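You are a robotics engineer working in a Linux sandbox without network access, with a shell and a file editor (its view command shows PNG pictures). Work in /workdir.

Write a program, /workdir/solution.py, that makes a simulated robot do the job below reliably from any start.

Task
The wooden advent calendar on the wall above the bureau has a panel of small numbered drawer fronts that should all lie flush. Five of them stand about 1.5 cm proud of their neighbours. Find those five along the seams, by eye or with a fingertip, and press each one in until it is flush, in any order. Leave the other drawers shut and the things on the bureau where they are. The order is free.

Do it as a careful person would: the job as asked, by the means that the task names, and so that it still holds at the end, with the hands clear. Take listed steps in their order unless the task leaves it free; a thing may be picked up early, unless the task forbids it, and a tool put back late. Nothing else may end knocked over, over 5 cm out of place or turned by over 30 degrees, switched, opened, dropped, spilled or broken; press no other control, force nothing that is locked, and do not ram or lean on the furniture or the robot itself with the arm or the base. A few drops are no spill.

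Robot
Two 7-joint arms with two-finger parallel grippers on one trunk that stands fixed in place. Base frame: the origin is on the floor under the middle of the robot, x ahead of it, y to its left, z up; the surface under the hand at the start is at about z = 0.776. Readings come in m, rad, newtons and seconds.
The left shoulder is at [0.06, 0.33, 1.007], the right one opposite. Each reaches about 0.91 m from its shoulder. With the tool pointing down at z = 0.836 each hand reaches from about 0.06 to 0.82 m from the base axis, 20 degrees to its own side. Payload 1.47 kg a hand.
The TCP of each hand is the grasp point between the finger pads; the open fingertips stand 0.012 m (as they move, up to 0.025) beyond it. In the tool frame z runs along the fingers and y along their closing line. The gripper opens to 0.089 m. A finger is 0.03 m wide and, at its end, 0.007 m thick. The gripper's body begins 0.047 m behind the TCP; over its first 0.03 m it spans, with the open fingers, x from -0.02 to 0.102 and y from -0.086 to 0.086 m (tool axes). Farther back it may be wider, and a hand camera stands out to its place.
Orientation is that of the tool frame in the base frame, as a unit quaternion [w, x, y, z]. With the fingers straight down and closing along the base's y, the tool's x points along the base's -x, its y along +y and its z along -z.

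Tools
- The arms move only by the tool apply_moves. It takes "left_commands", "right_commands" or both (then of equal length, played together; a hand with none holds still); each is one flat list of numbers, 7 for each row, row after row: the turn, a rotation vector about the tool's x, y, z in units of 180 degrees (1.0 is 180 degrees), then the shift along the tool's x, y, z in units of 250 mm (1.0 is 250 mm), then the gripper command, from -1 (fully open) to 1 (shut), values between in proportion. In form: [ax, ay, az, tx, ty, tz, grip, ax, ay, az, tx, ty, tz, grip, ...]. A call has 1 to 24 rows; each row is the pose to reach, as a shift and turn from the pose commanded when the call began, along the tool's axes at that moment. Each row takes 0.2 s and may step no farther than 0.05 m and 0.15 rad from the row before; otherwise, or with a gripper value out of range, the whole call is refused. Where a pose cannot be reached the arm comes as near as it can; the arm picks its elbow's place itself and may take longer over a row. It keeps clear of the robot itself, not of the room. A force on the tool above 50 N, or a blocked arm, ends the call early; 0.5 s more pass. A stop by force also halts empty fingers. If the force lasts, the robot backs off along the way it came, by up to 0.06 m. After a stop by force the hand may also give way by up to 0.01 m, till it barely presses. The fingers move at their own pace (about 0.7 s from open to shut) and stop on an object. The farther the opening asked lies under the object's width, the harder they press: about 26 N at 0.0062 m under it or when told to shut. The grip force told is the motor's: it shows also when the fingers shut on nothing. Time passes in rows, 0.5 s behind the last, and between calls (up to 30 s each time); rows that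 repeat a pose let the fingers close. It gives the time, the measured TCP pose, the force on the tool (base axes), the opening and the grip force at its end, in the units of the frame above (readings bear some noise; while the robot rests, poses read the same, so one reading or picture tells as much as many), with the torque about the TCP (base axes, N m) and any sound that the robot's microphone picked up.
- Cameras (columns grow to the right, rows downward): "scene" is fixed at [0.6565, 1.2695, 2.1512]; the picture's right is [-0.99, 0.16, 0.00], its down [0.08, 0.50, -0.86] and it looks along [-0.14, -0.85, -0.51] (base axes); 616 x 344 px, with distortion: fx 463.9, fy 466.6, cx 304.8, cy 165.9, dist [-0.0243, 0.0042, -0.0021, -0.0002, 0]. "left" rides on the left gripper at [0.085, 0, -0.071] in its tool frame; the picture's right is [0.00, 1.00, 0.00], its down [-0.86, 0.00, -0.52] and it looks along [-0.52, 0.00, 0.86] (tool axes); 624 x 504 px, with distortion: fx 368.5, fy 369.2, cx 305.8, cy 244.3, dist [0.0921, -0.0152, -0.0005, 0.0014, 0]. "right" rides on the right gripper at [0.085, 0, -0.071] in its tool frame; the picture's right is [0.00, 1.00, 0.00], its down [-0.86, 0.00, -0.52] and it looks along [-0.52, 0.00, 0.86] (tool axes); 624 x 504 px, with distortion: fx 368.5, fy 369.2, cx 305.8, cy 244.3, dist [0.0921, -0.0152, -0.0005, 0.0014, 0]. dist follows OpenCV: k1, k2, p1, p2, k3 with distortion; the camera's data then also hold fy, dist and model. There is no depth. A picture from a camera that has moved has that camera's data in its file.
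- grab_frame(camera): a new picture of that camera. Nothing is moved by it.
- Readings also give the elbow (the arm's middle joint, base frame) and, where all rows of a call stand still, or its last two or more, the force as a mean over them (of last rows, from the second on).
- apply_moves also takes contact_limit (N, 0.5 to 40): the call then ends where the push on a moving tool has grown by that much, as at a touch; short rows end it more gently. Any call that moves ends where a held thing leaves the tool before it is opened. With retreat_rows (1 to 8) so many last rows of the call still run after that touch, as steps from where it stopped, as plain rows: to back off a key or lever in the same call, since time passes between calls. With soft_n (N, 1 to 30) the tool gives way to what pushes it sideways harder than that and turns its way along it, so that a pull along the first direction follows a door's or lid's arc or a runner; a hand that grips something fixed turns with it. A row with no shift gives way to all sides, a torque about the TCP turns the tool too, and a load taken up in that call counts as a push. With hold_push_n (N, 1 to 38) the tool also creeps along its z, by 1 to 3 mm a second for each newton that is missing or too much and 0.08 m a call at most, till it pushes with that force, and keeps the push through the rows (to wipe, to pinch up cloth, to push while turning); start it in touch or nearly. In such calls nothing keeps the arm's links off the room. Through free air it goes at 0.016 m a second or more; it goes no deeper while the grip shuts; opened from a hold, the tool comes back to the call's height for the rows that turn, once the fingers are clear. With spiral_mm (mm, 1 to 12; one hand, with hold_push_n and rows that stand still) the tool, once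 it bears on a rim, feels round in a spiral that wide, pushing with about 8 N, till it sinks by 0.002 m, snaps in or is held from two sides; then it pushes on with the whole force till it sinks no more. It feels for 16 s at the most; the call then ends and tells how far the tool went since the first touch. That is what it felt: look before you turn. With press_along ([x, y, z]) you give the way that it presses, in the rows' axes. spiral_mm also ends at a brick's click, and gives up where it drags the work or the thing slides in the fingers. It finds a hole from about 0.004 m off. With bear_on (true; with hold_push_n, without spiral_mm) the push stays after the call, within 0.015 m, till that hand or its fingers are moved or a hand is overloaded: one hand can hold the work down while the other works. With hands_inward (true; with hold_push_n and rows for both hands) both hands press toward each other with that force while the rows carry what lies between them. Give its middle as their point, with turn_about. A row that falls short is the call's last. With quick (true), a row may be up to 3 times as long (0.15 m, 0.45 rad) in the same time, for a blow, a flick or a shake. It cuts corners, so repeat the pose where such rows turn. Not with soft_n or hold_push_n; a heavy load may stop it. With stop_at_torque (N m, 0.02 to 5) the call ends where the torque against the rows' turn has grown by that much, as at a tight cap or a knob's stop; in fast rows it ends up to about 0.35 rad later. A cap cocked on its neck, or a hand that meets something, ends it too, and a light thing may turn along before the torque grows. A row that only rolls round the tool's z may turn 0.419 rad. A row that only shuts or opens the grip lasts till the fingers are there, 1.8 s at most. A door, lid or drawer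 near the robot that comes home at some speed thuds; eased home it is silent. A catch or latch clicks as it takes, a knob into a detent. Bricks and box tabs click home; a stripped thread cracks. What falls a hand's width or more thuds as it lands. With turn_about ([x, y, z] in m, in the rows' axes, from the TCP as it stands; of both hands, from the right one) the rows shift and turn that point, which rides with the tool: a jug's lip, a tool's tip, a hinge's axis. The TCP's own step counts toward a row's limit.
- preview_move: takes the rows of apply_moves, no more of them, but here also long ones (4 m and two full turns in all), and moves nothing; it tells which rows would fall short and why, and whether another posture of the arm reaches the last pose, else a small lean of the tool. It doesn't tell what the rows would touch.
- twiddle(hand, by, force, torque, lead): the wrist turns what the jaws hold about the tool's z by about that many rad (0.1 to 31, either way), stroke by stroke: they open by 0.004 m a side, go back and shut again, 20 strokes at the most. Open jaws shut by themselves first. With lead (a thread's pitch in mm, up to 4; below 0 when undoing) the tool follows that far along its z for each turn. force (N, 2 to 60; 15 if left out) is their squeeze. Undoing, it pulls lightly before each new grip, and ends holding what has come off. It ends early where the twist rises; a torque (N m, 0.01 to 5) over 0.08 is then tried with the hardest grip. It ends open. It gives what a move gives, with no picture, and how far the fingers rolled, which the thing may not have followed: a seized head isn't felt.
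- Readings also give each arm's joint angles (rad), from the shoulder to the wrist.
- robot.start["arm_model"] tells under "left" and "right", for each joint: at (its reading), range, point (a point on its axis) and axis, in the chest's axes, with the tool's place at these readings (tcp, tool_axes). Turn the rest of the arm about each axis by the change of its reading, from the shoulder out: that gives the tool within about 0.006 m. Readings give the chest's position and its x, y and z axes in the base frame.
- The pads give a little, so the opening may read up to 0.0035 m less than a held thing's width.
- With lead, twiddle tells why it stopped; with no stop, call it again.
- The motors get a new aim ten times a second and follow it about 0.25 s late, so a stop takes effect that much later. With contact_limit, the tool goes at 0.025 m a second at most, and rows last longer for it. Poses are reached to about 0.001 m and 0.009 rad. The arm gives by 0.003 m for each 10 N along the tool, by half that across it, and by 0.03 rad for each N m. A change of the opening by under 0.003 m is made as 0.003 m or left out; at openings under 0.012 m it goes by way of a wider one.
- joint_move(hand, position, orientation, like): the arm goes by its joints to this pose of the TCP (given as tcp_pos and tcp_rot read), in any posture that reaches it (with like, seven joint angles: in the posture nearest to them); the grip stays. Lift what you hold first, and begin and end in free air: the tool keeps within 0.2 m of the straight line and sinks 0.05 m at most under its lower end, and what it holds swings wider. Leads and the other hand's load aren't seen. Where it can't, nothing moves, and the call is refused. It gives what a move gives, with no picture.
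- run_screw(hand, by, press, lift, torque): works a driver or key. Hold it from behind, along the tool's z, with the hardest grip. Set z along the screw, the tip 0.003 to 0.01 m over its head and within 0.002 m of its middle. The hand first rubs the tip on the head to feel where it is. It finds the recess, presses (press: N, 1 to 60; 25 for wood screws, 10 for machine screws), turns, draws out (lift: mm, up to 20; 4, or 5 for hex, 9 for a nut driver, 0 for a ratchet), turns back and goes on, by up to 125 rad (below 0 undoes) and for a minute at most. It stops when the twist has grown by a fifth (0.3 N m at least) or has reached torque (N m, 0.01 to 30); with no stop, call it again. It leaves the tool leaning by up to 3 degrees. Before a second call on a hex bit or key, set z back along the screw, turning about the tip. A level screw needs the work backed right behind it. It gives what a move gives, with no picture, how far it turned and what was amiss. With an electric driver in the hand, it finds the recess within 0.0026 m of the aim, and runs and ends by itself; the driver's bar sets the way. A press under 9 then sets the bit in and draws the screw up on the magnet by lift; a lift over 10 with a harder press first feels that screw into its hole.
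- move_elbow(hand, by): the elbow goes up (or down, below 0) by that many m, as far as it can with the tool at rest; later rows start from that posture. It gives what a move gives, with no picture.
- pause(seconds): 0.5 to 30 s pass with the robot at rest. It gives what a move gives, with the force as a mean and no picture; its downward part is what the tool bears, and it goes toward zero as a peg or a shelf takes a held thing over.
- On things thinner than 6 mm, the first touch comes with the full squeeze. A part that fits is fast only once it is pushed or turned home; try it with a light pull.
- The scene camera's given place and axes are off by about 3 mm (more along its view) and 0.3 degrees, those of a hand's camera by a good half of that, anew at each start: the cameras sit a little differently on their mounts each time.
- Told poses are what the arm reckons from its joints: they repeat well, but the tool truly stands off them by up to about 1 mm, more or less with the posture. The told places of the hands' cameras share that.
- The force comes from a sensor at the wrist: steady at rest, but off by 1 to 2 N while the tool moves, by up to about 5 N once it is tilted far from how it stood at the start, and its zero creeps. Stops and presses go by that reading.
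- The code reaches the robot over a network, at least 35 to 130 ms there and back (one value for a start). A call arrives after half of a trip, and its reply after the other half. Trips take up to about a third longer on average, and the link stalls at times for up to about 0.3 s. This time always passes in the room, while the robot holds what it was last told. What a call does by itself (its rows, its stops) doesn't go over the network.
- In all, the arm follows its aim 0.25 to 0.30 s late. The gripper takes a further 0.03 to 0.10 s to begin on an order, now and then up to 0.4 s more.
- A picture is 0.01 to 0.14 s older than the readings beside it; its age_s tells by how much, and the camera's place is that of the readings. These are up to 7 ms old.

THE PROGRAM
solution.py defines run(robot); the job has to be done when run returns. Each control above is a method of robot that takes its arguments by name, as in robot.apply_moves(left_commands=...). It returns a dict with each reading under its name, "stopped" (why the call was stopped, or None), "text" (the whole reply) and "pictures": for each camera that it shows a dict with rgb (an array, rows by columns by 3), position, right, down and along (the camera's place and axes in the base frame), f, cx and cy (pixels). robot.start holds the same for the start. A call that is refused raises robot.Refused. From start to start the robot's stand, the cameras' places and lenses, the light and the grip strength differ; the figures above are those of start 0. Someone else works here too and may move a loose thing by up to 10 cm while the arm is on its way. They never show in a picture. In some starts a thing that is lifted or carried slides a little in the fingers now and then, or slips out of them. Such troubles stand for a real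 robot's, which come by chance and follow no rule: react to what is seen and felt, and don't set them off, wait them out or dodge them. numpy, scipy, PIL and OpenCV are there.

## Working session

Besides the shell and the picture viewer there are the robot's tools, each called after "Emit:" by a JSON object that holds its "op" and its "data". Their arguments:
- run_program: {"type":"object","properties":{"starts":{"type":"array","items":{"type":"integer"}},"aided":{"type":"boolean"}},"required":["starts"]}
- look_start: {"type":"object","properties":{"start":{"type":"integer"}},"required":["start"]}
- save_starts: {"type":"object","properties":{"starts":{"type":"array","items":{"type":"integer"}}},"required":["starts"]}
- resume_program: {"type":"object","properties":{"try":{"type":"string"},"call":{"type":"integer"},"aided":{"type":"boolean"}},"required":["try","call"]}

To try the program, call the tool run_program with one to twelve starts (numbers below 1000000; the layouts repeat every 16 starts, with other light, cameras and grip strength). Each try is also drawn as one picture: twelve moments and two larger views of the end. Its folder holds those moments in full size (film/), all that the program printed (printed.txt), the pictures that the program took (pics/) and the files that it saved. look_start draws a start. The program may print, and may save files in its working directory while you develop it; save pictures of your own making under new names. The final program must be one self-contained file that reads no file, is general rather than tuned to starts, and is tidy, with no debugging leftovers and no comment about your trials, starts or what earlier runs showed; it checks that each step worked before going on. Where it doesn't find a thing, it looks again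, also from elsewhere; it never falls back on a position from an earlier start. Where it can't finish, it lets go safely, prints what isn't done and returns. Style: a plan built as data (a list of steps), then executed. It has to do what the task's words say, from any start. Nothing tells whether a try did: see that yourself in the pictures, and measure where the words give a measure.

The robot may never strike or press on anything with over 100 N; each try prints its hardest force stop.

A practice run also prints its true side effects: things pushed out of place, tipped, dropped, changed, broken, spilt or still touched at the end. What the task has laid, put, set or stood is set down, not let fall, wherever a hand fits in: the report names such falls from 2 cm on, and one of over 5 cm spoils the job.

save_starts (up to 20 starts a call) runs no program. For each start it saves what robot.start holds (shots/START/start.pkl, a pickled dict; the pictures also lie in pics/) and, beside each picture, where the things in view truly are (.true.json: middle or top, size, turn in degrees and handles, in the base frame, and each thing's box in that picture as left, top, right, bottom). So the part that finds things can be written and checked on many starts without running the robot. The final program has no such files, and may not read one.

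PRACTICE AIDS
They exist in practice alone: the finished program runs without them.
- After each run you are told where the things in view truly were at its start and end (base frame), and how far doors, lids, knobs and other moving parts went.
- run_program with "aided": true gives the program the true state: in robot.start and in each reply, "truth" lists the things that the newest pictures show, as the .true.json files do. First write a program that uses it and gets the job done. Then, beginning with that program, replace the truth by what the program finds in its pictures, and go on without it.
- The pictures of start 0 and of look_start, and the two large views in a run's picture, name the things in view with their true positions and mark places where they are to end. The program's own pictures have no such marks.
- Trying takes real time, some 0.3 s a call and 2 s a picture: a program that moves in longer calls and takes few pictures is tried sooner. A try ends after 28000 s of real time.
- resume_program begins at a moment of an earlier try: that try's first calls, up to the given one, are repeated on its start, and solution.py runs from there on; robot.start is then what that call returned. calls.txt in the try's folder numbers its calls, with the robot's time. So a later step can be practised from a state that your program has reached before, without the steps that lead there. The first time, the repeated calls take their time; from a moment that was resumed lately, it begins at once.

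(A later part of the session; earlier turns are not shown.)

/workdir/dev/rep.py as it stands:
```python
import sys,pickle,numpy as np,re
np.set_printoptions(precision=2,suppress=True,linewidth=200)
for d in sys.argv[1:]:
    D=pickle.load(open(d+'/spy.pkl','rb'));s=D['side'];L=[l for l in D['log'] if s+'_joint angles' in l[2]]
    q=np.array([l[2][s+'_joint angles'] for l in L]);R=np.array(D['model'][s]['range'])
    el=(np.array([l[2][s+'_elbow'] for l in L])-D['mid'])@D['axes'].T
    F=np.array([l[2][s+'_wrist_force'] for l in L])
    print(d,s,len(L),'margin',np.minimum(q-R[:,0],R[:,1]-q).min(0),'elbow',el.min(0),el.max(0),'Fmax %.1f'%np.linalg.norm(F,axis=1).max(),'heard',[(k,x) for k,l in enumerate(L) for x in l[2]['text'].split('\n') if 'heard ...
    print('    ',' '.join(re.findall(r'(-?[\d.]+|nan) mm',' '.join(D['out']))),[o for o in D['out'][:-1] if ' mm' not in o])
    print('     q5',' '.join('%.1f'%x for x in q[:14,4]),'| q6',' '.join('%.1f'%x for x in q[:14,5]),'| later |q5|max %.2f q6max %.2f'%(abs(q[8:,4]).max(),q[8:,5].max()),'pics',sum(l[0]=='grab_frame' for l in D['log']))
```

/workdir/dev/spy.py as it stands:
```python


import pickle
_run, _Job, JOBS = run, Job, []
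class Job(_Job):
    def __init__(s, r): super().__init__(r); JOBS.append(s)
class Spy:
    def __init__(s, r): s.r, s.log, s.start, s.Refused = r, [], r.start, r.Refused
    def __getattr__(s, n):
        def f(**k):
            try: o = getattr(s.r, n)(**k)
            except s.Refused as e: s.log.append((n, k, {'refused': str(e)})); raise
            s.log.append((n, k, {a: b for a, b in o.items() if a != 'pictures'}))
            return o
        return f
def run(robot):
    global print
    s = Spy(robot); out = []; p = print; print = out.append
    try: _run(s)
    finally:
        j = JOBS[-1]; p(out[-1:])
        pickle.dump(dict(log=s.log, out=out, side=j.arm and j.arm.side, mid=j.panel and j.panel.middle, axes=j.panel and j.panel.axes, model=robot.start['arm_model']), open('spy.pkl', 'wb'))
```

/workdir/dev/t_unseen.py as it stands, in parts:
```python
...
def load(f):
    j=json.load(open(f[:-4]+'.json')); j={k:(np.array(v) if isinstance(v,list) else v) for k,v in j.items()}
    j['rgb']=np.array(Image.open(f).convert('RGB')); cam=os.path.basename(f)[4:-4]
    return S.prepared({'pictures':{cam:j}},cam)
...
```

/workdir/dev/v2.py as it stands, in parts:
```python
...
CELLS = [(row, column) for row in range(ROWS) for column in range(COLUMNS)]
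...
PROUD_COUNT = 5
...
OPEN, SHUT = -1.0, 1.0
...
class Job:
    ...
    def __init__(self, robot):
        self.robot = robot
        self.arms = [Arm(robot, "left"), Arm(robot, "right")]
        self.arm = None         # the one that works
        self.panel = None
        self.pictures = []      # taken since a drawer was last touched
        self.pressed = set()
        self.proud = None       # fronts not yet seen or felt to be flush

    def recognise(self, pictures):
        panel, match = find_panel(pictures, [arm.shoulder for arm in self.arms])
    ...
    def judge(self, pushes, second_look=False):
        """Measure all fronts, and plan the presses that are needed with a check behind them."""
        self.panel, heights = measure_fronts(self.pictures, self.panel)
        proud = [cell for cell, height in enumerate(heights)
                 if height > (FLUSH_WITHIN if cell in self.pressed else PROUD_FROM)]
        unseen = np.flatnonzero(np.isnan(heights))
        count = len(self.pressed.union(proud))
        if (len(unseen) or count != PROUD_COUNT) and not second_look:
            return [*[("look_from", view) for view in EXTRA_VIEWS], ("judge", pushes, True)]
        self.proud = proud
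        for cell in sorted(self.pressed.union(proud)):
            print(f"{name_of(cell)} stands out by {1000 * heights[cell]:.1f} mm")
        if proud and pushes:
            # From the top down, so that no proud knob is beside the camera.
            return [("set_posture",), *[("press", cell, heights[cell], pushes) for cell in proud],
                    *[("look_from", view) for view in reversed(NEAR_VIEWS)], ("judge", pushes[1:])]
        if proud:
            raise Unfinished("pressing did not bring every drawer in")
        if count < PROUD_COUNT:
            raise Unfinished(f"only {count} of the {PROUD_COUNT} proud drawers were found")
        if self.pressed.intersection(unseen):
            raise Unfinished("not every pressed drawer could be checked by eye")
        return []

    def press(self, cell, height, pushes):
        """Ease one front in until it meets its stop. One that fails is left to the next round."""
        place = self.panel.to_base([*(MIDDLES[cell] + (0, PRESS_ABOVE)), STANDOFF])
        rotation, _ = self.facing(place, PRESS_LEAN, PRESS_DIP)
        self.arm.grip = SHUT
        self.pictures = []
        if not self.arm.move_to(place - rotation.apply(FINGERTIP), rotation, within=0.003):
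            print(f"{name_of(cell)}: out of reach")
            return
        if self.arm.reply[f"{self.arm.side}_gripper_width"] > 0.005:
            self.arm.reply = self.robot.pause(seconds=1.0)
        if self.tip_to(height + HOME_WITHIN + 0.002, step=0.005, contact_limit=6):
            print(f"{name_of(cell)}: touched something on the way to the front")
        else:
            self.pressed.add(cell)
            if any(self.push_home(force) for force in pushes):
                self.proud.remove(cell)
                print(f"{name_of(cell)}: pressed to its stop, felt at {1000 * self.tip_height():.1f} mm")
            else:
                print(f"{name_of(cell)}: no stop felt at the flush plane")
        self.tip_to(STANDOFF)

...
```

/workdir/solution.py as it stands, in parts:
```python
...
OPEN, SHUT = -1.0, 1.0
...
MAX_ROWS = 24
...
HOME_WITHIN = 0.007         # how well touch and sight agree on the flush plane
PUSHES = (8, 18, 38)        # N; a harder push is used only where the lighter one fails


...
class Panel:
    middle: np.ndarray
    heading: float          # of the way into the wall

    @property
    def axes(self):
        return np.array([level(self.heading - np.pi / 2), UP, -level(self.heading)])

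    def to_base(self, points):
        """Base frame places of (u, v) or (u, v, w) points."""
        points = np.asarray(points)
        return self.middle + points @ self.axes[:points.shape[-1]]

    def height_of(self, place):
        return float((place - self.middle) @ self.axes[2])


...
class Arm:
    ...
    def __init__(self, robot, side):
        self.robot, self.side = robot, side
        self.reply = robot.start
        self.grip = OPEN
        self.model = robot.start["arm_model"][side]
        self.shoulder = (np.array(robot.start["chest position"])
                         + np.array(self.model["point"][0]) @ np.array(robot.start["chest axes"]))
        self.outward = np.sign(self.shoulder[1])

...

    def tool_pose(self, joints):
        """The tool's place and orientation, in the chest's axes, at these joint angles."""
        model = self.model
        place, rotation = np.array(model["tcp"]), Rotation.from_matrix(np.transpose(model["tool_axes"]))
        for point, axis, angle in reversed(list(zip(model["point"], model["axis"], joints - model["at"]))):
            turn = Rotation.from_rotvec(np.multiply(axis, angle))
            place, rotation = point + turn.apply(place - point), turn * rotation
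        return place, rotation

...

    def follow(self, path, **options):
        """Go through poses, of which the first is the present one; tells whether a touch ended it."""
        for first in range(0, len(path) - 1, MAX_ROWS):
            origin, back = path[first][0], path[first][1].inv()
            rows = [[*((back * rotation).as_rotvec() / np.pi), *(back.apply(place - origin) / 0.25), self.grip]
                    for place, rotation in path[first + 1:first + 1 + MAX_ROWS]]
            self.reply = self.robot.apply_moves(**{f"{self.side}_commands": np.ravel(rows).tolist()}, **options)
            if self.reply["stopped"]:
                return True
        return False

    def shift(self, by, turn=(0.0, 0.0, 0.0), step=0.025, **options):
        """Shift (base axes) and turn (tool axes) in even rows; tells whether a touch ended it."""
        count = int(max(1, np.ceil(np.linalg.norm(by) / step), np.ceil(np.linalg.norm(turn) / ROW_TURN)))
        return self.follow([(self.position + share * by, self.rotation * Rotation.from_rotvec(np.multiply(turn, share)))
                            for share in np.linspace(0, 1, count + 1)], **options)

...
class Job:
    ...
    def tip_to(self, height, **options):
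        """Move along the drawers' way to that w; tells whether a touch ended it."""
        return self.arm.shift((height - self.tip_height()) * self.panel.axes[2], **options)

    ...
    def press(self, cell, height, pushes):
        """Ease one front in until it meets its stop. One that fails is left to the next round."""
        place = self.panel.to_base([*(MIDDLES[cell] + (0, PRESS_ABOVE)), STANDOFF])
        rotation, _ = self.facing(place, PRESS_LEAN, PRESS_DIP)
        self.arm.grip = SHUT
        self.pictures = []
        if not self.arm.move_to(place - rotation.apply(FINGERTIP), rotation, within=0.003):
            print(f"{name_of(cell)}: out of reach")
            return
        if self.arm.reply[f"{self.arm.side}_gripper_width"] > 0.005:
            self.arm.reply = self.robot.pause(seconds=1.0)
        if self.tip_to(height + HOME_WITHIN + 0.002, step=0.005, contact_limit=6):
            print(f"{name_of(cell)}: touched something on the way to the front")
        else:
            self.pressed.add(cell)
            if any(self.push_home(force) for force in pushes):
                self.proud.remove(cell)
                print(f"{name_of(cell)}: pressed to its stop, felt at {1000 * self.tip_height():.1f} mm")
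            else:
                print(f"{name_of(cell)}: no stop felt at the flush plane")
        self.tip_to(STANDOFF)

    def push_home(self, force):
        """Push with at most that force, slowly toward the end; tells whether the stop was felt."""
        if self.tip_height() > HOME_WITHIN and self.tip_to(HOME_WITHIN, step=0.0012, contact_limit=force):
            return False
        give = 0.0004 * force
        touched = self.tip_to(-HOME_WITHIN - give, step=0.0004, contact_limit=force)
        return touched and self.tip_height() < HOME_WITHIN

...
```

```bash
cd /workdir && python3 - <<'EOF'
s=open('dev/v2.py').read()
def rep(a,b):
    global s
    assert s.count(a)==1,a
    s=s.replace(a,b)
rep("""        self.proud = None       # fronts not yet seen or felt to be flush
""","""        self.proud = None       # fronts not yet seen or felt to be flush
        self.unseen = set(range(len(CELLS)))    # fronts not measured yet, or not since a press
""")
rep("""        unseen = np.flatnonzero(np.isnan(heights))
""","""        self.unseen = {cell for cell in self.unseen if np.isnan(heights[cell])}
""")
rep("if (len(unseen) or count != PROUD_COUNT)","if (self.unseen or count != PROUD_COUNT)")
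rep("if self.pressed.intersection(unseen):","if self.pressed & self.unseen:")
rep("""        self.arm.grip = SHUT
        self.pictures = []
""","""        self.arm.grip = SHUT
        self.pictures = []
        self.unseen.add(cell)
""")
open('dev/v3.py','w').write(s)
EOF
cat > dev/blind.py <<'EOF'

_prepared = prepared
def prepared(reply, camera):
    if camera == "scene":
        p = dict(reply["pictures"]["scene"]); p["rgb"] = np.full_like(np.asarray(p["rgb"]), 120)
        reply = {"pictures": {"scene": p}}
    return _prepared(reply, camera)
PUSHES = (1, 18, 38)
EOF
cat dev/v3.py dev/blind.py dev/spy.py > solution.py
```

```text
(no output)
```

Emit:
{"op": "run_program", "data": {"starts": [16,24,33,39]}}

```text
start 16: the program ran to its end; ended at 175 s after 93 calls; force stops 0; side effects: none; picture: runs/009_start16/film.png
truly, at the start (base frame, m): advent drawer 9 middle [0.624, -0.744, 1.035], slid to 0.015 (shut 0.0, open 0.09); advent drawer 18 middle [0.502, -0.842, 1.097], slid to 0.015 (shut 0.0, open 0.09); advent drawer 4 middle [0.563, -0.793, 1.159], slid to 0.015 (shut 0.0, open 0.09); advent drawer 14 middle [0.442, -0.89, 1.221], slid to 0.015 (shut 0.0, open 0.09); advent drawer 19 middle [0.624, -0.744, 1.221], slid to 0.015 (shut 0.0, open 0.09); small bauble middle [0.129, -0.914, 1.215], turned 59.0 degrees; small bauble middle [0.061, -0.855, 1.035], turned 99.0 degrees; small bauble middle [0.19, -0.954, 1.125], turned 19.0 degrees; foil-wrapped chocolate middle [0.437, -0.885, 1.22], turned -51.0 degrees; advent drawer 23 middle [0.39, -0.951, 1.221], slid to 0.0 (shut 0.0, open 0.09); advent drawer 10 middle [0.512, -0.853, 1.221], slid to 0.0 (shut 0.0, open 0.09)
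truly, at the end (base frame, m): advent drawer 9 middle [0.633, -0.755, 1.035], slid to -0.0 (shut 0.0, open 0.09); advent drawer 18 middle [0.512, -0.853, 1.097], slid to -0.0 (shut 0.0, open 0.09); advent drawer 4 middle [0.573, -0.804, 1.159], slid to -0.0 (shut 0.0, open 0.09); advent drawer 14 middle [0.451, -0.902, 1.221], slid to -0.0 (shut 0.0, open 0.09); advent drawer 19 middle [0.633, -0.755, 1.221], slid to -0.0 (shut 0.0, open 0.09); advent drawer 22 middle [0.573, -0.804, 1.221], slid to 0.0 (shut 0.0, open 0.09); advent drawer 24 middle [0.633, -0.755, 1.159], slid to 0.0 (shut 0.0, open 0.09); advent drawer 11 middle [0.694, -0.707, 1.221], slid to 0.0 (shut 0.0, open 0.09); advent drawer 10 middle [0.512, -0.853, 1.221], slid to 0.0 (shut 0.0, open 0.09); advent drawer 6 middle [0.694, -0.707, 1.159], slid to 0.0 (shut 0.0, open 0.09); advent drawer 8 middle [0.633, -0.755, 1.097], slid to 0.0 (shut 0.0, open 0.09); advent drawer 2 middle [0.573, -0.804, 1.097], slid to 0.0 (shut 0.0, open 0.09); advent drawer 7 middle [0.512, -0.853, 1.159], slid to 0.0 (shut 0.0, open 0.09); advent drawer 15 middle [0.694, -0.707, 1.097], slid to 0.0 (shut 0.0, open 0.09); foil-wrapped chocolate middle [0.568, -0.799, 1.034], turned -51.0 degrees; advent drawer 12 middle [0.573, -0.804, 1.035], slid to 0.0 (shut 0.0, open 0.09)
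truly, parts that move: advent drawer 9 slides from 0 (shut) to 90 (open) mm: 15 at the start, -0 to 15 on the way, -0 at the end; advent drawer 18 slides from 0 (shut) to 90 (open) mm: 15 at the start, -0 to 15 on the way, -0 at the end; advent drawer 4 slides from 0 (shut) to 90 (open) mm: 15 at the start, -0 to 15 on the way, -0 at the end; advent drawer 14 slides from 0 (shut) to 90 (open) mm: 15 at the start, -0 to 15 on the way, -0 at the end; advent drawer 19 slides from 0 (shut) to 90 (open) mm: 15 at the start, 0 to 15 on the way, -0 at the end; advent drawer 23 slides from 0 (shut) to 90 (open) mm: 0 at the start, 0 to 0 on the way, 0 at the end; advent drawer 10 slides from 0 (shut) to 90 (open) mm: 0 at the start, 0 to 0 on the way, 0 at the end; advent drawer 22 slides from 0 (shut) to 90 (open) mm: 0 at the start, 0 to 0 on the way, 0 at the end
['Done: 5 drawers pressed flush.']

start 24: the program ran to its end; ended at 177 s after 95 calls; force stops 0; side effects: none; picture: runs/009_start24/film.png
truly, at the start (base frame, m): advent drawer 9 middle [0.043, 0.981, 1.044], slid to 0.015 (shut 0.0, open 0.09); advent drawer 18 middle [0.198, 0.969, 1.106], slid to 0.015 (shut 0.0, open 0.09); advent drawer 4 middle [0.121, 0.975, 1.168], slid to 0.015 (shut 0.0, open 0.09); advent drawer 14 middle [0.276, 0.963, 1.23], slid to 0.015 (shut 0.0, open 0.09); advent drawer 19 middle [0.043, 0.981, 1.23], slid to 0.015 (shut 0.0, open 0.09); foil-wrapped chocolate middle [0.042, 0.974, 1.23], turned 85.0 degrees; advent drawer 22 middle [0.122, 0.99, 1.23], slid to 0.0 (shut 0.0, open 0.09); advent drawer 10 middle [0.2, 0.984, 1.23], slid to 0.0 (shut 0.0, open 0.09); advent drawer 11 middle [-0.034, 1.002, 1.23], slid to 0.0 (shut 0.0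, open 0.09); foil-wrapped chocolate middle [0.276, 0.955, 1.23], turned 85.0 degrees; advent drawer 24 middle [0.044, 0.996, 1.168], slid to 0.0 (shut 0.0, open 0.09); advent drawer 7 middle [0.2, 0.984, 1.168], slid to 0.0 (shut 0.0, open 0.09); advent drawer 6 middle [-0.034, 1.002, 1.168], slid to 0.0 (shut 0.0, open 0.09); advent drawer 2 middle [0.122, 0.99, 1.106], slid to 0.0 (shut 0.0, open 0.09); advent drawer 8 middle [0.044, 0.996, 1.106], slid to 0.0 (shut 0.0, open 0.09); advent drawer 13 middle [0.277, 0.977, 1.168], slid to 0.0 (shut 0.0, open 0.09)
truly, at the end (base frame, m): advent drawer 9 middle [0.044, 0.996, 1.044], slid to -0.0 (shut 0.0, open 0.09); advent drawer 18 middle [0.2, 0.984, 1.106], slid to -0.0 (shut 0.0, open 0.09); advent drawer 4 middle [0.122, 0.99, 1.168], slid to -0.0 (shut 0.0, open 0.09); advent drawer 14 middle [0.277, 0.977, 1.23], slid to -0.0 (shut 0.0, open 0.09); advent drawer 19 middle [0.044, 0.996, 1.23], slid to -0.0 (shut 0.0, open 0.09); advent drawer 24 middle [0.044, 0.996, 1.168], slid to 0.0 (shut 0.0, open 0.09); advent drawer 22 middle [0.122, 0.99, 1.23], slid to 0.0 (shut 0.0, open 0.09); advent drawer 11 middle [-0.034, 1.002, 1.23], slid to 0.0 (shut 0.0, open 0.09); advent drawer 6 middle [-0.034, 1.002, 1.168], slid to 0.0 (shut 0.0, open 0.09); advent drawer 8 middle [0.044, 0.996, 1.106], slid to 0.0 (shut 0.0, open 0.09); foil-wrapped chocolate middle [-0.034, 0.995, 1.106], turned 85.0 degrees; advent drawer 2 middle [0.122, 0.99, 1.106], slid to 0.0 (shut 0.0, open 0.09); advent drawer 10 middle [0.2, 0.984, 1.23], slid to 0.0 (shut 0.0, open 0.09); advent drawer 15 middle [-0.034, 1.002, 1.106], slid to 0.0 (shut 0.0, open 0.09); advent drawer 7 middle [0.2, 0.984, 1.168], slid to 0.0 (shut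 0.0, open 0.09); foil-wrapped chocolate middle [0.121, 0.983, 1.044], turned 85.0 degrees
truly, parts that move: advent drawer 9 slides from 0 (shut) to 90 (open) mm: 15 at the start, -0 to 15 on the way, -0 at the end; advent drawer 18 slides from 0 (shut) to 90 (open) mm: 15 at the start, -0 to 15 on the way, -0 at the end; advent drawer 4 slides from 0 (shut) to 90 (open) mm: 15 at the start, -0 to 15 on the way, -0 at the end; advent drawer 14 slides from 0 (shut) to 90 (open) mm: 15 at the start, -0 to 15 on the way, -0 at the end; advent drawer 19 slides from 0 (shut) to 90 (open) mm: 15 at the start, -0 to 15 on the way, -0 at the end; advent drawer 22 slides from 0 (shut) to 90 (open) mm: 0 at the start, 0 to 0 on the way, 0 at the end; advent drawer 10 slides from 0 (shut) to 90 (open) mm: 0 at the start, 0 to 0 on the way, 0 at the end; advent drawer 11 slides from 0 (shut) to 90 (open) mm: 0 at the start, 0 to 0 on the way, 0 at the end
['Done: 5 drawers pressed flush.']

start 33: the program ran to its end; ended at 189 s after 86 calls; force stops 1, the hardest at 50 N; side effects: none; picture: runs/009_start33/film.png
truly, at the start (base frame, m): advent drawer 9 middle [0.626, 0.018, 1.039], slid to 0.015 (shut 0.0, open 0.09); advent drawer 18 middle [0.623, -0.138, 1.101], slid to 0.015 (shut 0.0, open 0.09); advent drawer 4 middle [0.624, -0.06, 1.163], slid to 0.015 (shut 0.0, open 0.09); advent drawer 14 middle [0.621, -0.216, 1.225], slid to 0.015 (shut 0.0, open 0.09); advent drawer 19 middle [0.626, 0.018, 1.225], slid to 0.015 (shut 0.0, open 0.09); foil-wrapped chocolate middle [0.619, 0.019, 1.225], turned -1.0 degrees; advent drawer 11 middle [0.643, 0.096, 1.225], slid to 0.0 (shut 0.0, open 0.09); foil-wrapped chocolate middle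 [0.614, -0.215, 1.225], turned -1.0 degrees; advent drawer 10 middle [0.638, -0.138, 1.225], slid to 0.0 (shut 0.0, open 0.09); advent drawer 6 middle [0.643, 0.096, 1.163], slid to 0.0 (shut 0.0, open 0.09); advent drawer 22 middle [0.639, -0.06, 1.225], slid to 0.0 (shut 0.0, open 0.09); advent drawer 24 middle [0.641, 0.018, 1.163], slid to 0.0 (shut 0.0, open 0.09); foil-wrapped chocolate middle [0.627, -0.294, 1.225], turned -1.0 degrees; advent drawer 7 middle [0.638, -0.138, 1.163], slid to 0.0 (shut 0.0, open 0.09); advent drawer 23 middle [0.634, -0.294, 1.225], slid to 0.0 (shut 0.0, open 0.09); advent drawer 13 middle [0.636, -0.216, 1.163], slid to 0.0 (shut 0.0, open 0.09)
truly, at the end (base frame, m): advent drawer 9 middle [0.641, 0.018, 1.039], slid to -0.0 (shut 0.0, open 0.09); advent drawer 18 middle [0.638, -0.138, 1.101], slid to -0.0 (shut 0.0, open 0.09); advent drawer 4 middle [0.639, -0.06, 1.163], slid to -0.0 (shut 0.0, open 0.09); advent drawer 14 middle [0.636, -0.216, 1.225], slid to -0.0 (shut 0.0, open 0.09); advent drawer 19 middle [0.641, 0.018, 1.225], slid to -0.0 (shut 0.0, open 0.09); foil-wrapped chocolate middle [0.634, 0.018, 1.225], turned -1.0 degrees; advent drawer 22 middle [0.639, -0.06, 1.225], slid to 0.0 (shut 0.0, open 0.09); foil-wrapped chocolate middle [0.634, 0.018, 1.163], turned -1.0 degrees; advent drawer 24 middle [0.641, 0.018, 1.163], slid to 0.0 (shut 0.0, open 0.09); advent drawer 11 middle [0.643, 0.096, 1.225], slid to 0.0 (shut 0.0, open 0.09); advent drawer 10 middle [0.638, -0.138, 1.225], slid to 0.0 (shut 0.0, open 0.09); advent drawer 6 middle [0.643, 0.096, 1.163], slid to 0.0 (shut 0.0, open 0.09); advent drawer 8 middle [0.641, 0.018, 1.101], slid to 0.0 (shut 0.0, open 0.09); advent drawer 2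 middle [0.639, -0.06, 1.101], slid to 0.0 (shut 0.0, open 0.09); advent drawer 7 middle [0.638, -0.138, 1.163], slid to 0.0 (shut 0.0, open 0.09); foil-wrapped chocolate middle [0.635, 0.096, 1.101], turned -1.0 degrees
truly, parts that move: advent drawer 9 slides from 0 (shut) to 90 (open) mm: 15 at the start, -0 to 15 on the way, -0 at the end; advent drawer 18 slides from 0 (shut) to 90 (open) mm: 15 at the start, -0 to 15 on the way, -0 at the end; advent drawer 4 slides from 0 (shut) to 90 (open) mm: 15 at the start, -0 to 15 on the way, -0 at the end; advent drawer 14 slides from 0 (shut) to 90 (open) mm: 15 at the start, -0 to 15 on the way, -0 at the end; advent drawer 19 slides from 0 (shut) to 90 (open) mm: 15 at the start, -0 to 15 on the way, -0 at the end; advent drawer 11 slides from 0 (shut) to 90 (open) mm: 0 at the start, 0 to 0 on the way, 0 at the end; advent drawer 10 slides from 0 (shut) to 90 (open) mm: 0 at the start, 0 to 0 on the way, 0 at the end; advent drawer 6 slides from 0 (shut) to 90 (open) mm: 0 at the start, 0 to 0 on the way, 0 at the end
['Done: 5 drawers pressed flush.']

start 39: the program ran to its end; ended at 162 s after 82 calls; force stops 0; side effects: none; picture: runs/009_start39/film.png
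truly, at the start (base frame, m): advent drawer 9 middle [0.691, 0.223, 1.04], slid to 0.015 (shut 0.0, open 0.09); advent drawer 18 middle [0.703, 0.067, 1.102], slid to 0.015 (shut 0.0, open 0.09); advent drawer 4 middle [0.697, 0.145, 1.164], slid to 0.015 (shut 0.0, open 0.09); advent drawer 14 middle [0.709, -0.011, 1.226], slid to 0.015 (shut 0.0, open 0.09); advent drawer 19 middle [0.691, 0.223, 1.226], slid to 0.015 (shut 0.0, open 0.09); small bauble middle [0.478, -0.392, 1.13], turned -166.0 degrees; small bauble middle [0.464, -0.304, 1.04], turned 154.0 degrees; christmas tree boughs middle [0.588, -0.364, 1.062], turned to 0.0 degrees (shut 0.0, open 360.0); small bauble middle [0.619, -0.254, 1.13], turned 74.0 degrees; small bauble middle [0.599, -0.501, 1.04], turned -86.0 degrees; small bauble middle [0.702, -0.286, 1.04], turned 34.0 degrees; foil-wrapped chocolate middle [0.684, 0.222, 1.226], turned 4.0 degrees; christmas tree dial middle [0.491, -0.371, 0.823], turned to 0.0 degrees (shut 0.0, open 100.0)
truly, at the end (base frame, m): advent drawer 9 middle [0.706, 0.224, 1.04], slid to -0.0 (shut 0.0, open 0.09); advent drawer 18 middle [0.718, 0.068, 1.102], slid to -0.0 (shut 0.0, open 0.09); advent drawer 4 middle [0.712, 0.146, 1.164], slid to -0.0 (shut 0.0, open 0.09); advent drawer 14 middle [0.724, -0.009, 1.226], slid to -0.0 (shut 0.0, open 0.09); advent drawer 19 middle [0.706, 0.224, 1.226], slid to -0.0 (shut 0.0, open 0.09); small bauble middle [0.478, -0.392, 1.13], turned -166.0 degrees; advent drawer 11 middle [0.7, 0.302, 1.226], slid to 0.0 (shut 0.0, open 0.09); advent drawer 6 middle [0.7, 0.302, 1.164], slid to 0.0 (shut 0.0, open 0.09); advent drawer 24 middle [0.706, 0.224, 1.164], slid to 0.0 (shut 0.0, open 0.09);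 small bauble middle [0.464, -0.304, 1.04], turned 154.0 degrees; advent drawer 22 middle [0.712, 0.146, 1.226], slid to 0.0 (shut 0.0, open 0.09); advent drawer 15 middle [0.7, 0.302, 1.102], slid to 0.0 (shut 0.0, open 0.09); advent drawer 8 middle [0.706, 0.224, 1.102], slid to 0.0 (shut 0.0, open 0.09); advent drawer 2 middle [0.712, 0.146, 1.102], slid to 0.0 (shut 0.0, open 0.09); foil-wrapped chocolate middle [0.693, 0.301, 1.04], turned 4.0 degrees; advent drawer 20 middle [0.7, 0.302, 1.04], slid to 0.0 (shut 0.0, open 0.09)
truly, parts that move: advent drawer 9 slides from 0 (shut) to 90 (open) mm: 15 at the start, -0 to 15 on the way, -0 at the end; advent drawer 18 slides from 0 (shut) to 90 (open) mm: 15 at the start, -0 to 15 on the way, -0 at the end; advent drawer 4 slides from 0 (shut) to 90 (open) mm: 15 at the start, -0 to 15 on the way, -0 at the end; advent drawer 14 slides from 0 (shut) to 90 (open) mm: 15 at the start, -0 to 15 on the way, -0 at the end; advent drawer 19 slides from 0 (shut) to 90 (open) mm: 15 at the start, -0 to 15 on the way, -0 at the end; christmas tree boughs turns from 0 (shut) to 360 (open) degrees: 0 at the start, 0 to 0 on the way, 0 at the end; christmas tree dial turns from 0 (shut) to 100 (open) degrees: 0 at the start, 0 to 0 on the way, 0 at the end; advent drawer 11 slides from 0 (shut) to 90 (open) mm: 0 at the start, 0 to 0 on the way, 0 at the end
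['Done: 5 drawers pressed flush.']
```

```bash
cd /workdir && python3 dev/rep.py runs/009_*; python3 - <<'EOF'
import pickle,numpy as np
np.set_printoptions(precision=4,suppress=True,linewidth=200)
sp=pickle.load(open('runs/009_start33/spy.pkl','rb'))
sd=sp['side']
for i,(n,k,o) in enumerate(sp['log']):
    if n!='apply_moves': continue
    if k.get('contact_limit') or o.get('stopped'):
        rows=len(k.get(sd+'_commands',[]))//7
        print(i+1,o['time_s'],k.get('contact_limit'),rows,sp['axes']@(np.array(o[sd+'_tcp_pos'])-sp['mid']),np.round(sp['axes']@np.array(o[sd+'_wrist_force']),1),o['stopped'])
print(sp['out'])
EOF
```

```text
runs/009_start16 right 68 margin [1.91 0.71 2.5  0.5  2.48 0.31 1.15] elbow [ 0.01 -0.01  0.47] [0.25 0.16 0.91] Fmax 6.1 heard [] []
     15.1 14.7 15.1 15.0 14.9 -1.9 -1.3 -1.4 -1.0 -1.8 -0.1 0.1 0.3 -0.1 0.2 []
     q5 -0.0 -0.0 -0.0 0.2 0.1 0.6 0.6 0.4 0.4 0.1 0.2 0.3 0.2 0.2 | q6 2.3 2.3 2.3 2.3 2.3 0.8 0.8 0.7 0.7 0.7 0.7 0.2 0.3 0.2 | later |q5|max 0.37 q6max 0.71 pics 25
runs/009_start24 left 69 margin [1.37 0.68 2.36 0.38 2.23 0.28 1.81] elbow [-0.29 -0.03  0.46] [0.01 0.15 0.88] Fmax 5.8 heard [(43, 'heard: thud')] []
     15.0 14.9 14.9 14.9 15.0 -1.7 -1.9 -0.7 -1.4 -1.6 -0.0 0.1 0.1 0.1 0.0 []
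     q5 0.3 0.2 0.8 0.8 0.8 0.8 0.6 0.6 0.4 0.4 0.2 0.3 0.2 0.3 | q6 2.4 2.3 0.9 0.9 0.9 0.9 0.8 0.8 0.7 0.7 0.7 0.7 0.3 0.3 | later |q5|max 0.41 q6max 0.73 pics 26
runs/009_start33 right 66 margin [1.94 0.69 1.25 0.16 1.98 0.1  0.6 ] elbow [ 0.1  -0.02  0.34] [0.31 0.15 0.79] Fmax 29.7 heard [] []
     15.1 14.9 15.1 15.0 14.9 -2.0 -2.1 -2.0 -1.9 -2.0 0.1 0.0 0.0 0.1 0.0 []
     q5 -0.0 -0.1 -0.1 -0.1 -0.1 -0.1 -0.0 0.2 0.1 0.1 0.1 0.0 0.5 -0.2 | q6 2.3 2.3 2.3 2.3 2.3 2.3 2.3 0.4 0.5 0.6 0.6 -0.6 -0.7 -0.8 | later |q5|max 1.08 q6max 0.56 pics 20
runs/009_start39 left 62 margin [2.24 0.72 1.95 0.31 2.16 0.23 0.67] elbow [-0.39 -0.01  0.42] [-0.19  0.16  0.83] Fmax 4.4 heard [(36, 'heard: thud')] []
     14.9 15.1 14.9 15.0 14.9 -1.7 -1.9 -1.8 -1.8 -1.7 -0.0 -0.1 -0.1 0.0 -0.0 []
     q5 -0.2 -0.1 -0.0 -0.1 -0.1 -0.1 -0.1 -0.1 -0.2 -0.2 -0.1 0.7 0.5 0.2 | q6 2.3 2.3 2.3 0.7 0.7 0.3 0.3 0.3 0.3 -0.6 -0.9 -1.1 -1.3 -1.2 | later |q5|max 0.90 q6max 0.27 pics 20
34 56.1 6 10 [-0.1143  0.1067  0.0502] [-0.2 -0.1 -0.5] None
35 59.1 1 16 [-0.115   0.1069  0.0387] [-0.3 -0.3  0. ] stopped in row 12 (right hand): the force on the tool changed by as much as was asked; the commanded pose now lies on the row's line, as far along as the tool got
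36 60.9 18 6 [-0.1149  0.107   0.0333] [0.1 0.4 2.4] None
37 66.3 18 24 [-0.1149  0.1068  0.0236] [ 0.5 -0.5  2.6] None
38 71.1 18 24 [-0.1149  0.1069  0.0231] [ 1.4 -0.4  4.3] stopped in row 21 (right hand): the force on the tool changed by as much as was asked; the commanded pose now lies on the row's line, as far along as the tool got
41 77.8 6 10 [0.1196 0.1082 0.0481] [-0.3  0.1 -0.1] None
42 80.5 1 14 [0.1195 0.1082 0.0388] [-0.2  0.   0.2] stopped in row 11 (right hand): the force on the tool changed by as much as was asked; the commanded pose now lies on the row's line, as far along as the tool got
43 82.2 18 6 [0.1196 0.1081 0.0335] [-0.7  0.   2.8] None
44 87.7 18 24 [0.1196 0.1082 0.0238] [-0.8 -0.1  3.3] None
45 92.8 18 24 [0.1196 0.1082 0.023 ] [-0.   0.9  3.5] stopped in row 23 (right hand): the force on the tool changed by as much as was asked; the commanded pose now lies on the row's line, as far along as the tool got
48 98.8 6 10 [-0.0358  0.0471  0.0495] [-0.2 -0.2 -0.2] None
49 101.6 1 15 [-0.0359  0.0474  0.0385] [-0.4 -0.3  0.2] stopped in row 11 (right hand): the force on the tool changed by as much as was asked; the commanded pose now lies on the row's line, as far along as the tool got
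50 103.4 18 6 [-0.0361  0.0475  0.033 ] [-1.6  0.1  1.8] None
51 108.8 18 24 [-0.0361  0.0475  0.0236] [0.4 0.2 1.6] None
52 113.9 18 24 [-0.0365  0.0473  0.0232] [1.1 1.1 3.1] stopped in row 23 (right hand): the force on the tool changed by as much as was asked; the commanded pose now lies on the row's line, as far along as the tool got
55 120.8 6 10 [ 0.0412 -0.0161  0.0496] [-0.1  0.  -0.4] None
56 123.7 1 15 [ 0.0415 -0.0153  0.0387] [-0.3  0.   0.2] stopped in row 12 (right hand): the force on the tool changed by as much as was asked; the commanded pose now lies on the row's line, as far along as the tool got
57 125.5 18 6 [ 0.0415 -0.0151  0.0336] [-0.3  0.4  3.2] None
58 130.9 18 24 [ 0.0417 -0.015   0.0236] [-0.6  0.2  3. ] None
59 135.8 18 24 [ 0.0415 -0.0151  0.0231] [0.2 0.  3.8] stopped in row 22 (right hand): the force on the tool changed by as much as was asked; the commanded pose now lies on the row's line, as far along as the tool got
62 143.6 6 10 [-0.1143 -0.0776  0.0496] [-0.2 -0.3 -0.3] None
63 146.6 1 15 [-0.1141 -0.0778  0.0389] [-0.4  0.   0.4] stopped in row 12 (right hand): the force on the tool changed by as much as was asked; the commanded pose now lies on the row's line, as far along as the tool got
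64 148.4 18 6 [-0.114  -0.0779  0.0343] [ 0.3 -0.3  4. ] None
65 153.8 18 24 [-0.1138 -0.0779  0.0239] [0.2 0.4 3.4] None
66 159.2 18 24 [-0.1139 -0.0775  0.0227] [ 5.2  1.  19. ] None
67 161.9 18 11 [-0.1139 -0.0775  0.0225] [ 9.6  1.3 28.1] None
68 166.9 38 24 [-0.1137 -0.0778  0.0229] [1.9 0.3 5.5] stopped in row 22 (right hand): the force on the tool passed its limit at 50 N (the readings are from after the stop); the commanded pose is now the measured one
['row 1 column 2 stands out by 15.1 mm', 'row 1 column 5 stands out by 14.9 mm', 'row 2 column 3 stands out by 15.1 mm', 'row 3 column 4 stands out by 15.0 mm', 'row 4 column 2 stands out by 14.9 mm', 'row 1 column 2: pressed to its stop, felt at -2.0 mm', 'row 1 column 5: pressed to its stop, felt at -2.1 mm', 'row 2 column 3: pressed to its stop, felt at -2.0 mm', 'row 3 column 4: pressed to its stop, felt at -1.9 mm', 'row 4 column 2: pressed to its stop, felt at -2.0 mm', 'row 1 column 2 stands out by 0.1 mm', 'row 1 column 5 stands out by 0.0 mm', 'row 2 column 3 stands out by 0.0 mm', 'row 3 column 4 stands out by 0.1 mm', 'row 4 column 2 stands out by 0.0 mm', 'Done: 5 drawers pressed flush.']
```

View /workdir/runs/009_start33/film.png

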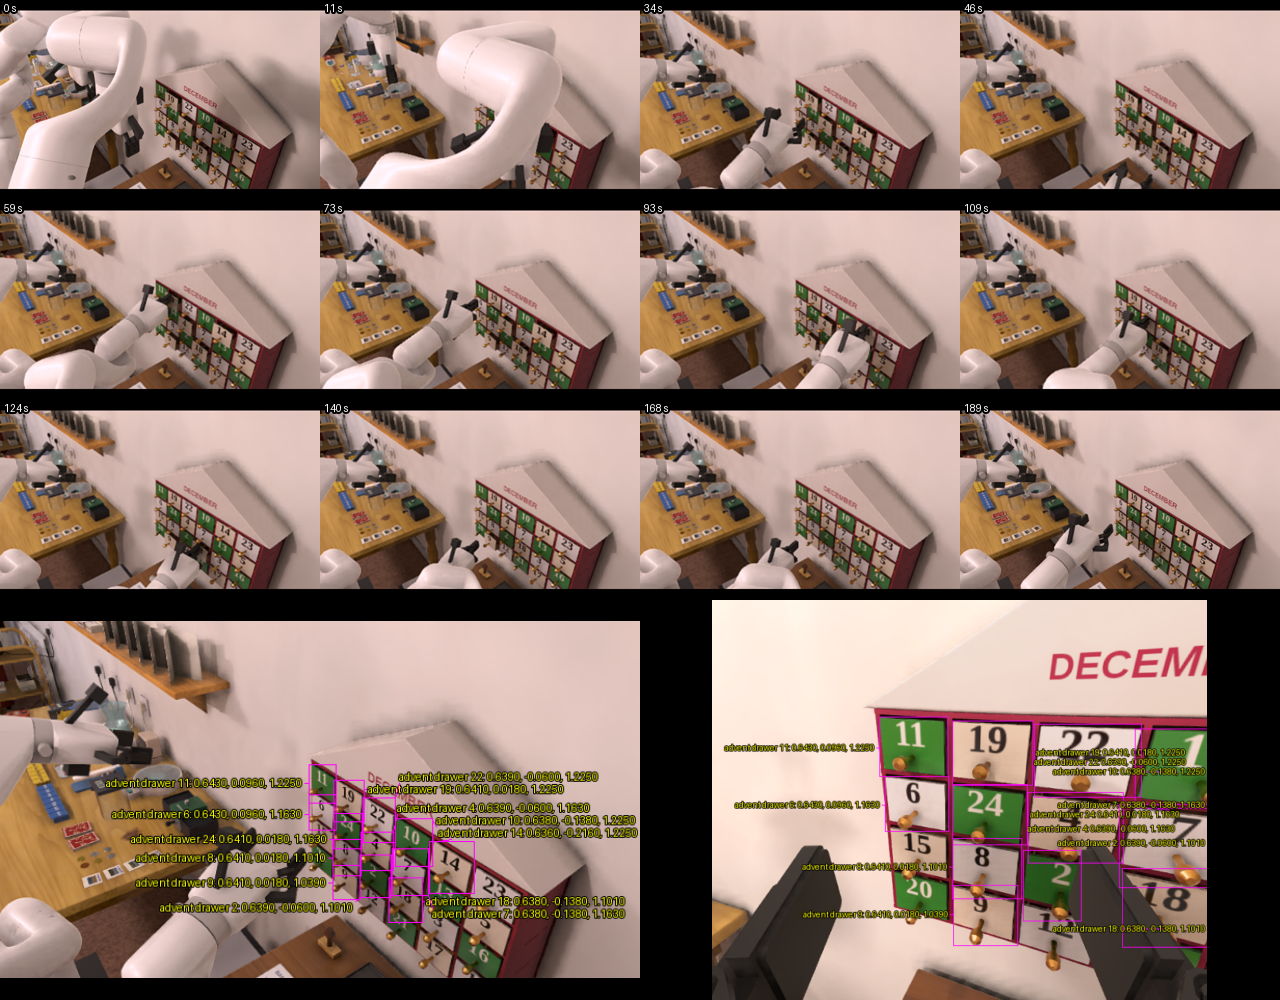

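```bash
cd /workdir && python3 - <<'EOF'
s=open('dev/v3.py').read()
def rep(a,b):
    global s
    assert s.count(a)==1,a
    s=s.replace(a,b)
rep("""PUSHES = (8, 18, 38)        # N; a harder push is used only where the lighter one fails
""","""TOUCH = 6                   # N; ends the approach to a front
PUSHES = (11, 22, 38)       # N; a harder push is used only where the lighter one fails
GIVE = 0.0005               # m that the arm yields for each newton
""")
rep("""        self.grip = OPEN
        self.model""","""        self.grip = OPEN
        self.free_force = self.force    # what the wrist's sensor reads in free air
        self.model""")
rep("""    def tool_pose(self, joints):""","""    @property
    def force(self):
        return np.array(self.reply[f"{self.side}_wrist_force"])

    def tool_pose(self, joints):""")
rep('''    def follow(self, path, **options):
        """Go through poses, of which the first is the present one; tells whether a touch ended it."""
        for first in range(0, len(path) - 1, MAX_ROWS):
''','''    def follow(self, path, push=None):
        """Go through poses, from the present one on, with at most that push; tells whether a touch ended it."""
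        options = {}
        for first in range(0, len(path) - 1, MAX_ROWS):
            if push is not None:
                # The robot counts its limit from the force that is there when a call begins.
                options["contact_limit"] = float(push - np.linalg.norm(self.force - self.free_force))
                if options["contact_limit"] < 0.5:
                    return True
''')
rep("def shift(self, by, turn=(0.0, 0.0, 0.0), step=0.025, **options):","def shift(self, by, turn=(0.0, 0.0, 0.0), step=0.025, push=None):")
rep("for share in np.linspace(0, 1, count + 1)], **options)","for share in np.linspace(0, 1, count + 1)], push)")
rep("""        if self.tip_to(height + HOME_WITHIN + 0.002, step=0.005, contact_limit=6):""",
"""        self.arm.free_force = self.arm.force
        if self.tip_to(height + HOME_WITHIN + 0.002, step=0.005, push=TOUCH):""")
rep("step=0.0012, contact_limit=force)","step=0.0012, push=force)")
rep("""        give = 0.0004 * force
        touched = self.tip_to(-HOME_WITHIN - give, step=0.0004, contact_limit=force)
""","""        touched = self.tip_to(-HOME_WITHIN - GIVE * force, step=0.0004, push=force)
""")
open('dev/v3.py','w').write(s)
EOF
cat > dev/stress.py <<'EOF'

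PUSHES = (1, 38, 38)
_push = Job.push_home
_n = []
def push_home(self, force):
    _n.append(force)
    if len(_n) == 1:
        self.tip_to(0.003, step=0.0012, push=11); return True
    return _push(self, force)
Job.push_home = push_home
EOF
cat dev/v3.py dev/stress.py dev/spy.py > solution.py
cat > dev/forces.py <<'EOF'
import pickle,numpy as np,sys
np.set_printoptions(precision=4,suppress=True,linewidth=200)
for d in sys.argv[1:]:
    sp=pickle.load(open(d+'/spy.pkl','rb'))
    sd=sp['side']; print(d)
    for i,(n,k,o) in enumerate(sp['log']):
        if n!='apply_moves': continue
        if k.get('contact_limit') or o.get('stopped'):
            rows=len(k.get(sd+'_commands',[]))//7
            print(i+1,o['time_s'],round(k.get('contact_limit',0),1),rows,round((sp['axes']@(np.array(o[sd+'_tcp_pos'])-sp['mid']))[2],4),np.round(sp['axes']@np.array(o[sd+'_wrist_force']),1),(o['stopped'] or '')[:18],(o['stopped'] or '')[52:66], 'THUD' if 'thud' in o['text'] else '')
    print(sp['out'][5:])
EOF
```

```text
(no output)
```

Emit:
{"op": "run_program", "data": {"starts": [33]}}

```text
start 33: the program ran to its end; ended at 204 s after 100 calls; force stops 0; side effects: none; picture: runs/010_start33/film.png
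truly, at the start (base frame, m): advent drawer 9 middle [0.626, 0.018, 1.039], slid to 0.015 (shut 0.0, open 0.09); advent drawer 18 middle [0.623, -0.138, 1.101], slid to 0.015 (shut 0.0, open 0.09); advent drawer 4 middle [0.624, -0.06, 1.163], slid to 0.015 (shut 0.0, open 0.09); advent drawer 14 middle [0.621, -0.216, 1.225], slid to 0.015 (shut 0.0, open 0.09); advent drawer 19 middle [0.626, 0.018, 1.225], slid to 0.015 (shut 0.0, open 0.09); foil-wrapped chocolate middle [0.619, 0.019, 1.225], turned -1.0 degrees; advent drawer 11 middle [0.643, 0.096, 1.225], slid to 0.0 (shut 0.0, open 0.09); foil-wrapped chocolate middle [0.614, -0.215, 1.225], turned -1.0 degrees; advent drawer 10 middle [0.638, -0.138, 1.225], slid to 0.0 (shut 0.0, open 0.09); advent drawer 6 middle [0.643, 0.096, 1.163], slid to 0.0 (shut 0.0, open 0.09); advent drawer 22 middle [0.639, -0.06, 1.225], slid to 0.0 (shut 0.0, open 0.09); advent drawer 24 middle [0.641, 0.018, 1.163], slid to 0.0 (shut 0.0, open 0.09); foil-wrapped chocolate middle [0.627, -0.294, 1.225], turned -1.0 degrees; advent drawer 7 middle [0.638, -0.138, 1.163], slid to 0.0 (shut 0.0, open 0.09); advent drawer 23 middle [0.634, -0.294, 1.225], slid to 0.0 (shut 0.0, open 0.09); advent drawer 13 middle [0.636, -0.216, 1.163], slid to 0.0 (shut 0.0, open 0.09)
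truly, at the end (base frame, m): advent drawer 9 middle [0.641, 0.018, 1.039], slid to -0.0 (shut 0.0, open 0.09); advent drawer 18 middle [0.638, -0.138, 1.101], slid to -0.0 (shut 0.0, open 0.09); advent drawer 4 middle [0.639, -0.06, 1.163], slid to -0.0 (shut 0.0, open 0.09); advent drawer 14 middle [0.636, -0.216, 1.225], slid to -0.0 (shut 0.0, open 0.09); advent drawer 19 middle [0.641, 0.018, 1.225], slid to -0.0 (shut 0.0, open 0.09); advent drawer 22 middle [0.639, -0.06, 1.225], slid to 0.0 (shut 0.0, open 0.09); advent drawer 24 middle [0.641, 0.018, 1.163], slid to 0.0 (shut 0.0, open 0.09); advent drawer 11 middle [0.643, 0.096, 1.225], slid to 0.0 (shut 0.0, open 0.09); advent drawer 10 middle [0.638, -0.138, 1.225], slid to 0.0 (shut 0.0, open 0.09); advent drawer 6 middle [0.643, 0.096, 1.163], slid to 0.0 (shut 0.0, open 0.09); advent drawer 7 middle [0.638, -0.138, 1.163], slid to 0.0 (shut 0.0, open 0.09); advent drawer 8 middle [0.641, 0.018, 1.101], slid to 0.0 (shut 0.0, open 0.09); advent drawer 2 middle [0.639, -0.06, 1.101], slid to 0.0 (shut 0.0, open 0.09); foil-wrapped chocolate middle [0.63, -0.138, 1.101], turned -1.0 degrees; advent drawer 15 middle [0.643, 0.096, 1.101], slid to 0.0 (shut 0.0, open 0.09); foil-wrapped chocolate middle [0.629, -0.216, 1.225], turned -1.0 degrees
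truly, parts that move: advent drawer 9 slides from 0 (shut) to 90 (open) mm: 15 at the start, -0 to 15 on the way, -0 at the end; advent drawer 18 slides from 0 (shut) to 90 (open) mm: 15 at the start, -0 to 15 on the way, -0 at the end; advent drawer 4 slides from 0 (shut) to 90 (open) mm: 15 at the start, -0 to 15 on the way, -0 at the end; advent drawer 14 slides from 0 (shut) to 90 (open) mm: 15 at the start, -0 to 15 on the way, -0 at the end; advent drawer 19 slides from 0 (shut) to 90 (open) mm: 15 at the start, -0 to 15 on the way, -0 at the end; advent drawer 11 slides from 0 (shut) to 90 (open) mm: 0 at the start, 0 to 0 on the way, 0 at the end; advent drawer 10 slides from 0 (shut) to 90 (open) mm: 0 at the start, 0 to 0 on the way, 0 at the end; advent drawer 6 slides from 0 (shut) to 90 (open) mm: 0 at the start, 0 to 0 on the way, 0 at the end
['Done: 5 drawers pressed flush.']
```

```bash
cd /workdir && python3 dev/forces.py runs/010_*
```

```text
runs/010_start33
27 41.2 6.0 10 0.0509 [-0.1  0.  -0.1]   
28 45.4 10.4 18 0.0311 [0.2 0.2 2.4]   
31 51.8 6.0 10 0.0504 [-0.   0.1 -0.2]   
32 54.1 0.6 14 0.0427 [-0.1 -0.1 -0.2] stopped in row 9 (  changed by as 
33 56.3 37.7 8 0.0355 [ 0.7 -0.1  3.1]   
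34 61.7 34.3 24 0.0258 [-0.1  0.   2.9]   
35 67.1 34.6 24 0.0232 [ 3.  -1.5 20.1]   
36 71.3 17.1 24 0.0236 [0.8 0.5 5.5] stopped in row 18  l changed by a 
39 77.3 6.0 10 0.0501 [-0.4  0.1 -0.1]   
40 79.0 0.6 14 0.0457 [-0.2  0.1 -0.3] stopped in row 6 (  changed by as 
41 81.6 37.9 10 0.035 [-1.3 -0.2  1.8]   
42 87.0 35.6 24 0.0254 [0.3 0.2 1.5]   
43 92.4 36.2 24 0.0232 [ 6.2 -0.1 19.8]   
44 97.1 17.0 24 0.0236 [ 1.8 -0.8  5.7] stopped in row 20  l changed by a 
47 102.7 6.0 10 0.0498 [-0.1 -0.3 -0.1]   
48 106.1 37.4 14 0.0364 [0.3 0.7 3.3]   
49 111.5 34.1 24 0.0267 [0.1 0.4 3.4]   
50 116.8 34.1 24 0.0235 [ 3.3  1.7 17.4]   
51 121.2 19.7 24 0.0238 [ 0.4 -0.9  3.4] stopped in row 19  l changed by a 
54 127.2 6.0 10 0.05 [-0.   0.2 -0.2]   
55 128.4 0.6 14 0.0488 [-0.2 -0.1 -0.1] stopped in row 3 (  changed by as 
56 131.6 37.7 13 0.0357 [1.  0.1 3.7]   
57 137.0 33.8 24 0.0263 [ 0.4 -0.2  3.9]   
58 142.4 33.7 24 0.0235 [ 6.3  1.  18.2]   
59 147.4 18.3 24 0.0239 [1.3 1.  4.4] stopped in row 22  l changed by a 
78 169.3 6.0 12 0.0427 [-0.2 -0.1 -0.6]   
79 171.5 37.4 8 0.033 [-0.4 -0.3 -0.5]   
80 176.9 37.1 24 0.0245 [0.4 0.2 2.5]   
81 182.2 34.5 24 0.023 [ 6.4 -0.3 22.3]   
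82 185.4 13.9 24 0.0237 [1.6 1.3 6.5] stopped in row 13  l changed by a 
['row 1 column 2: pressed to its stop, felt at 4.5 mm', 'row 1 column 5: pressed to its stop, felt at -3.3 mm', 'row 2 column 3: pressed to its stop, felt at -3.0 mm', 'row 3 column 4: pressed to its stop, felt at -3.0 mm', 'row 4 column 2: pressed to its stop, felt at -2.8 mm', 'row 1 column 2 stands out by 7.3 mm', 'row 1 column 5 stands out by -0.2 mm', 'row 2 column 3 stands out by 0.1 mm', 'row 3 column 4 stands out by 0.1 mm', 'row 4 column 2 stands out by 0.0 mm', 'row 1 column 2: pressed to its stop, felt at -2.4 mm', 'row 1 column 2 stands out by 0.0 mm', 'row 1 column 5 stands out by -0.2 mm', 'row 2 column 3 stands out by 0.0 mm', 'row 3 column 4 stands out by -0.0 mm', 'row 4 column 2 stands out by 0.2 mm', 'Done: 5 drawers pressed flush.']
```

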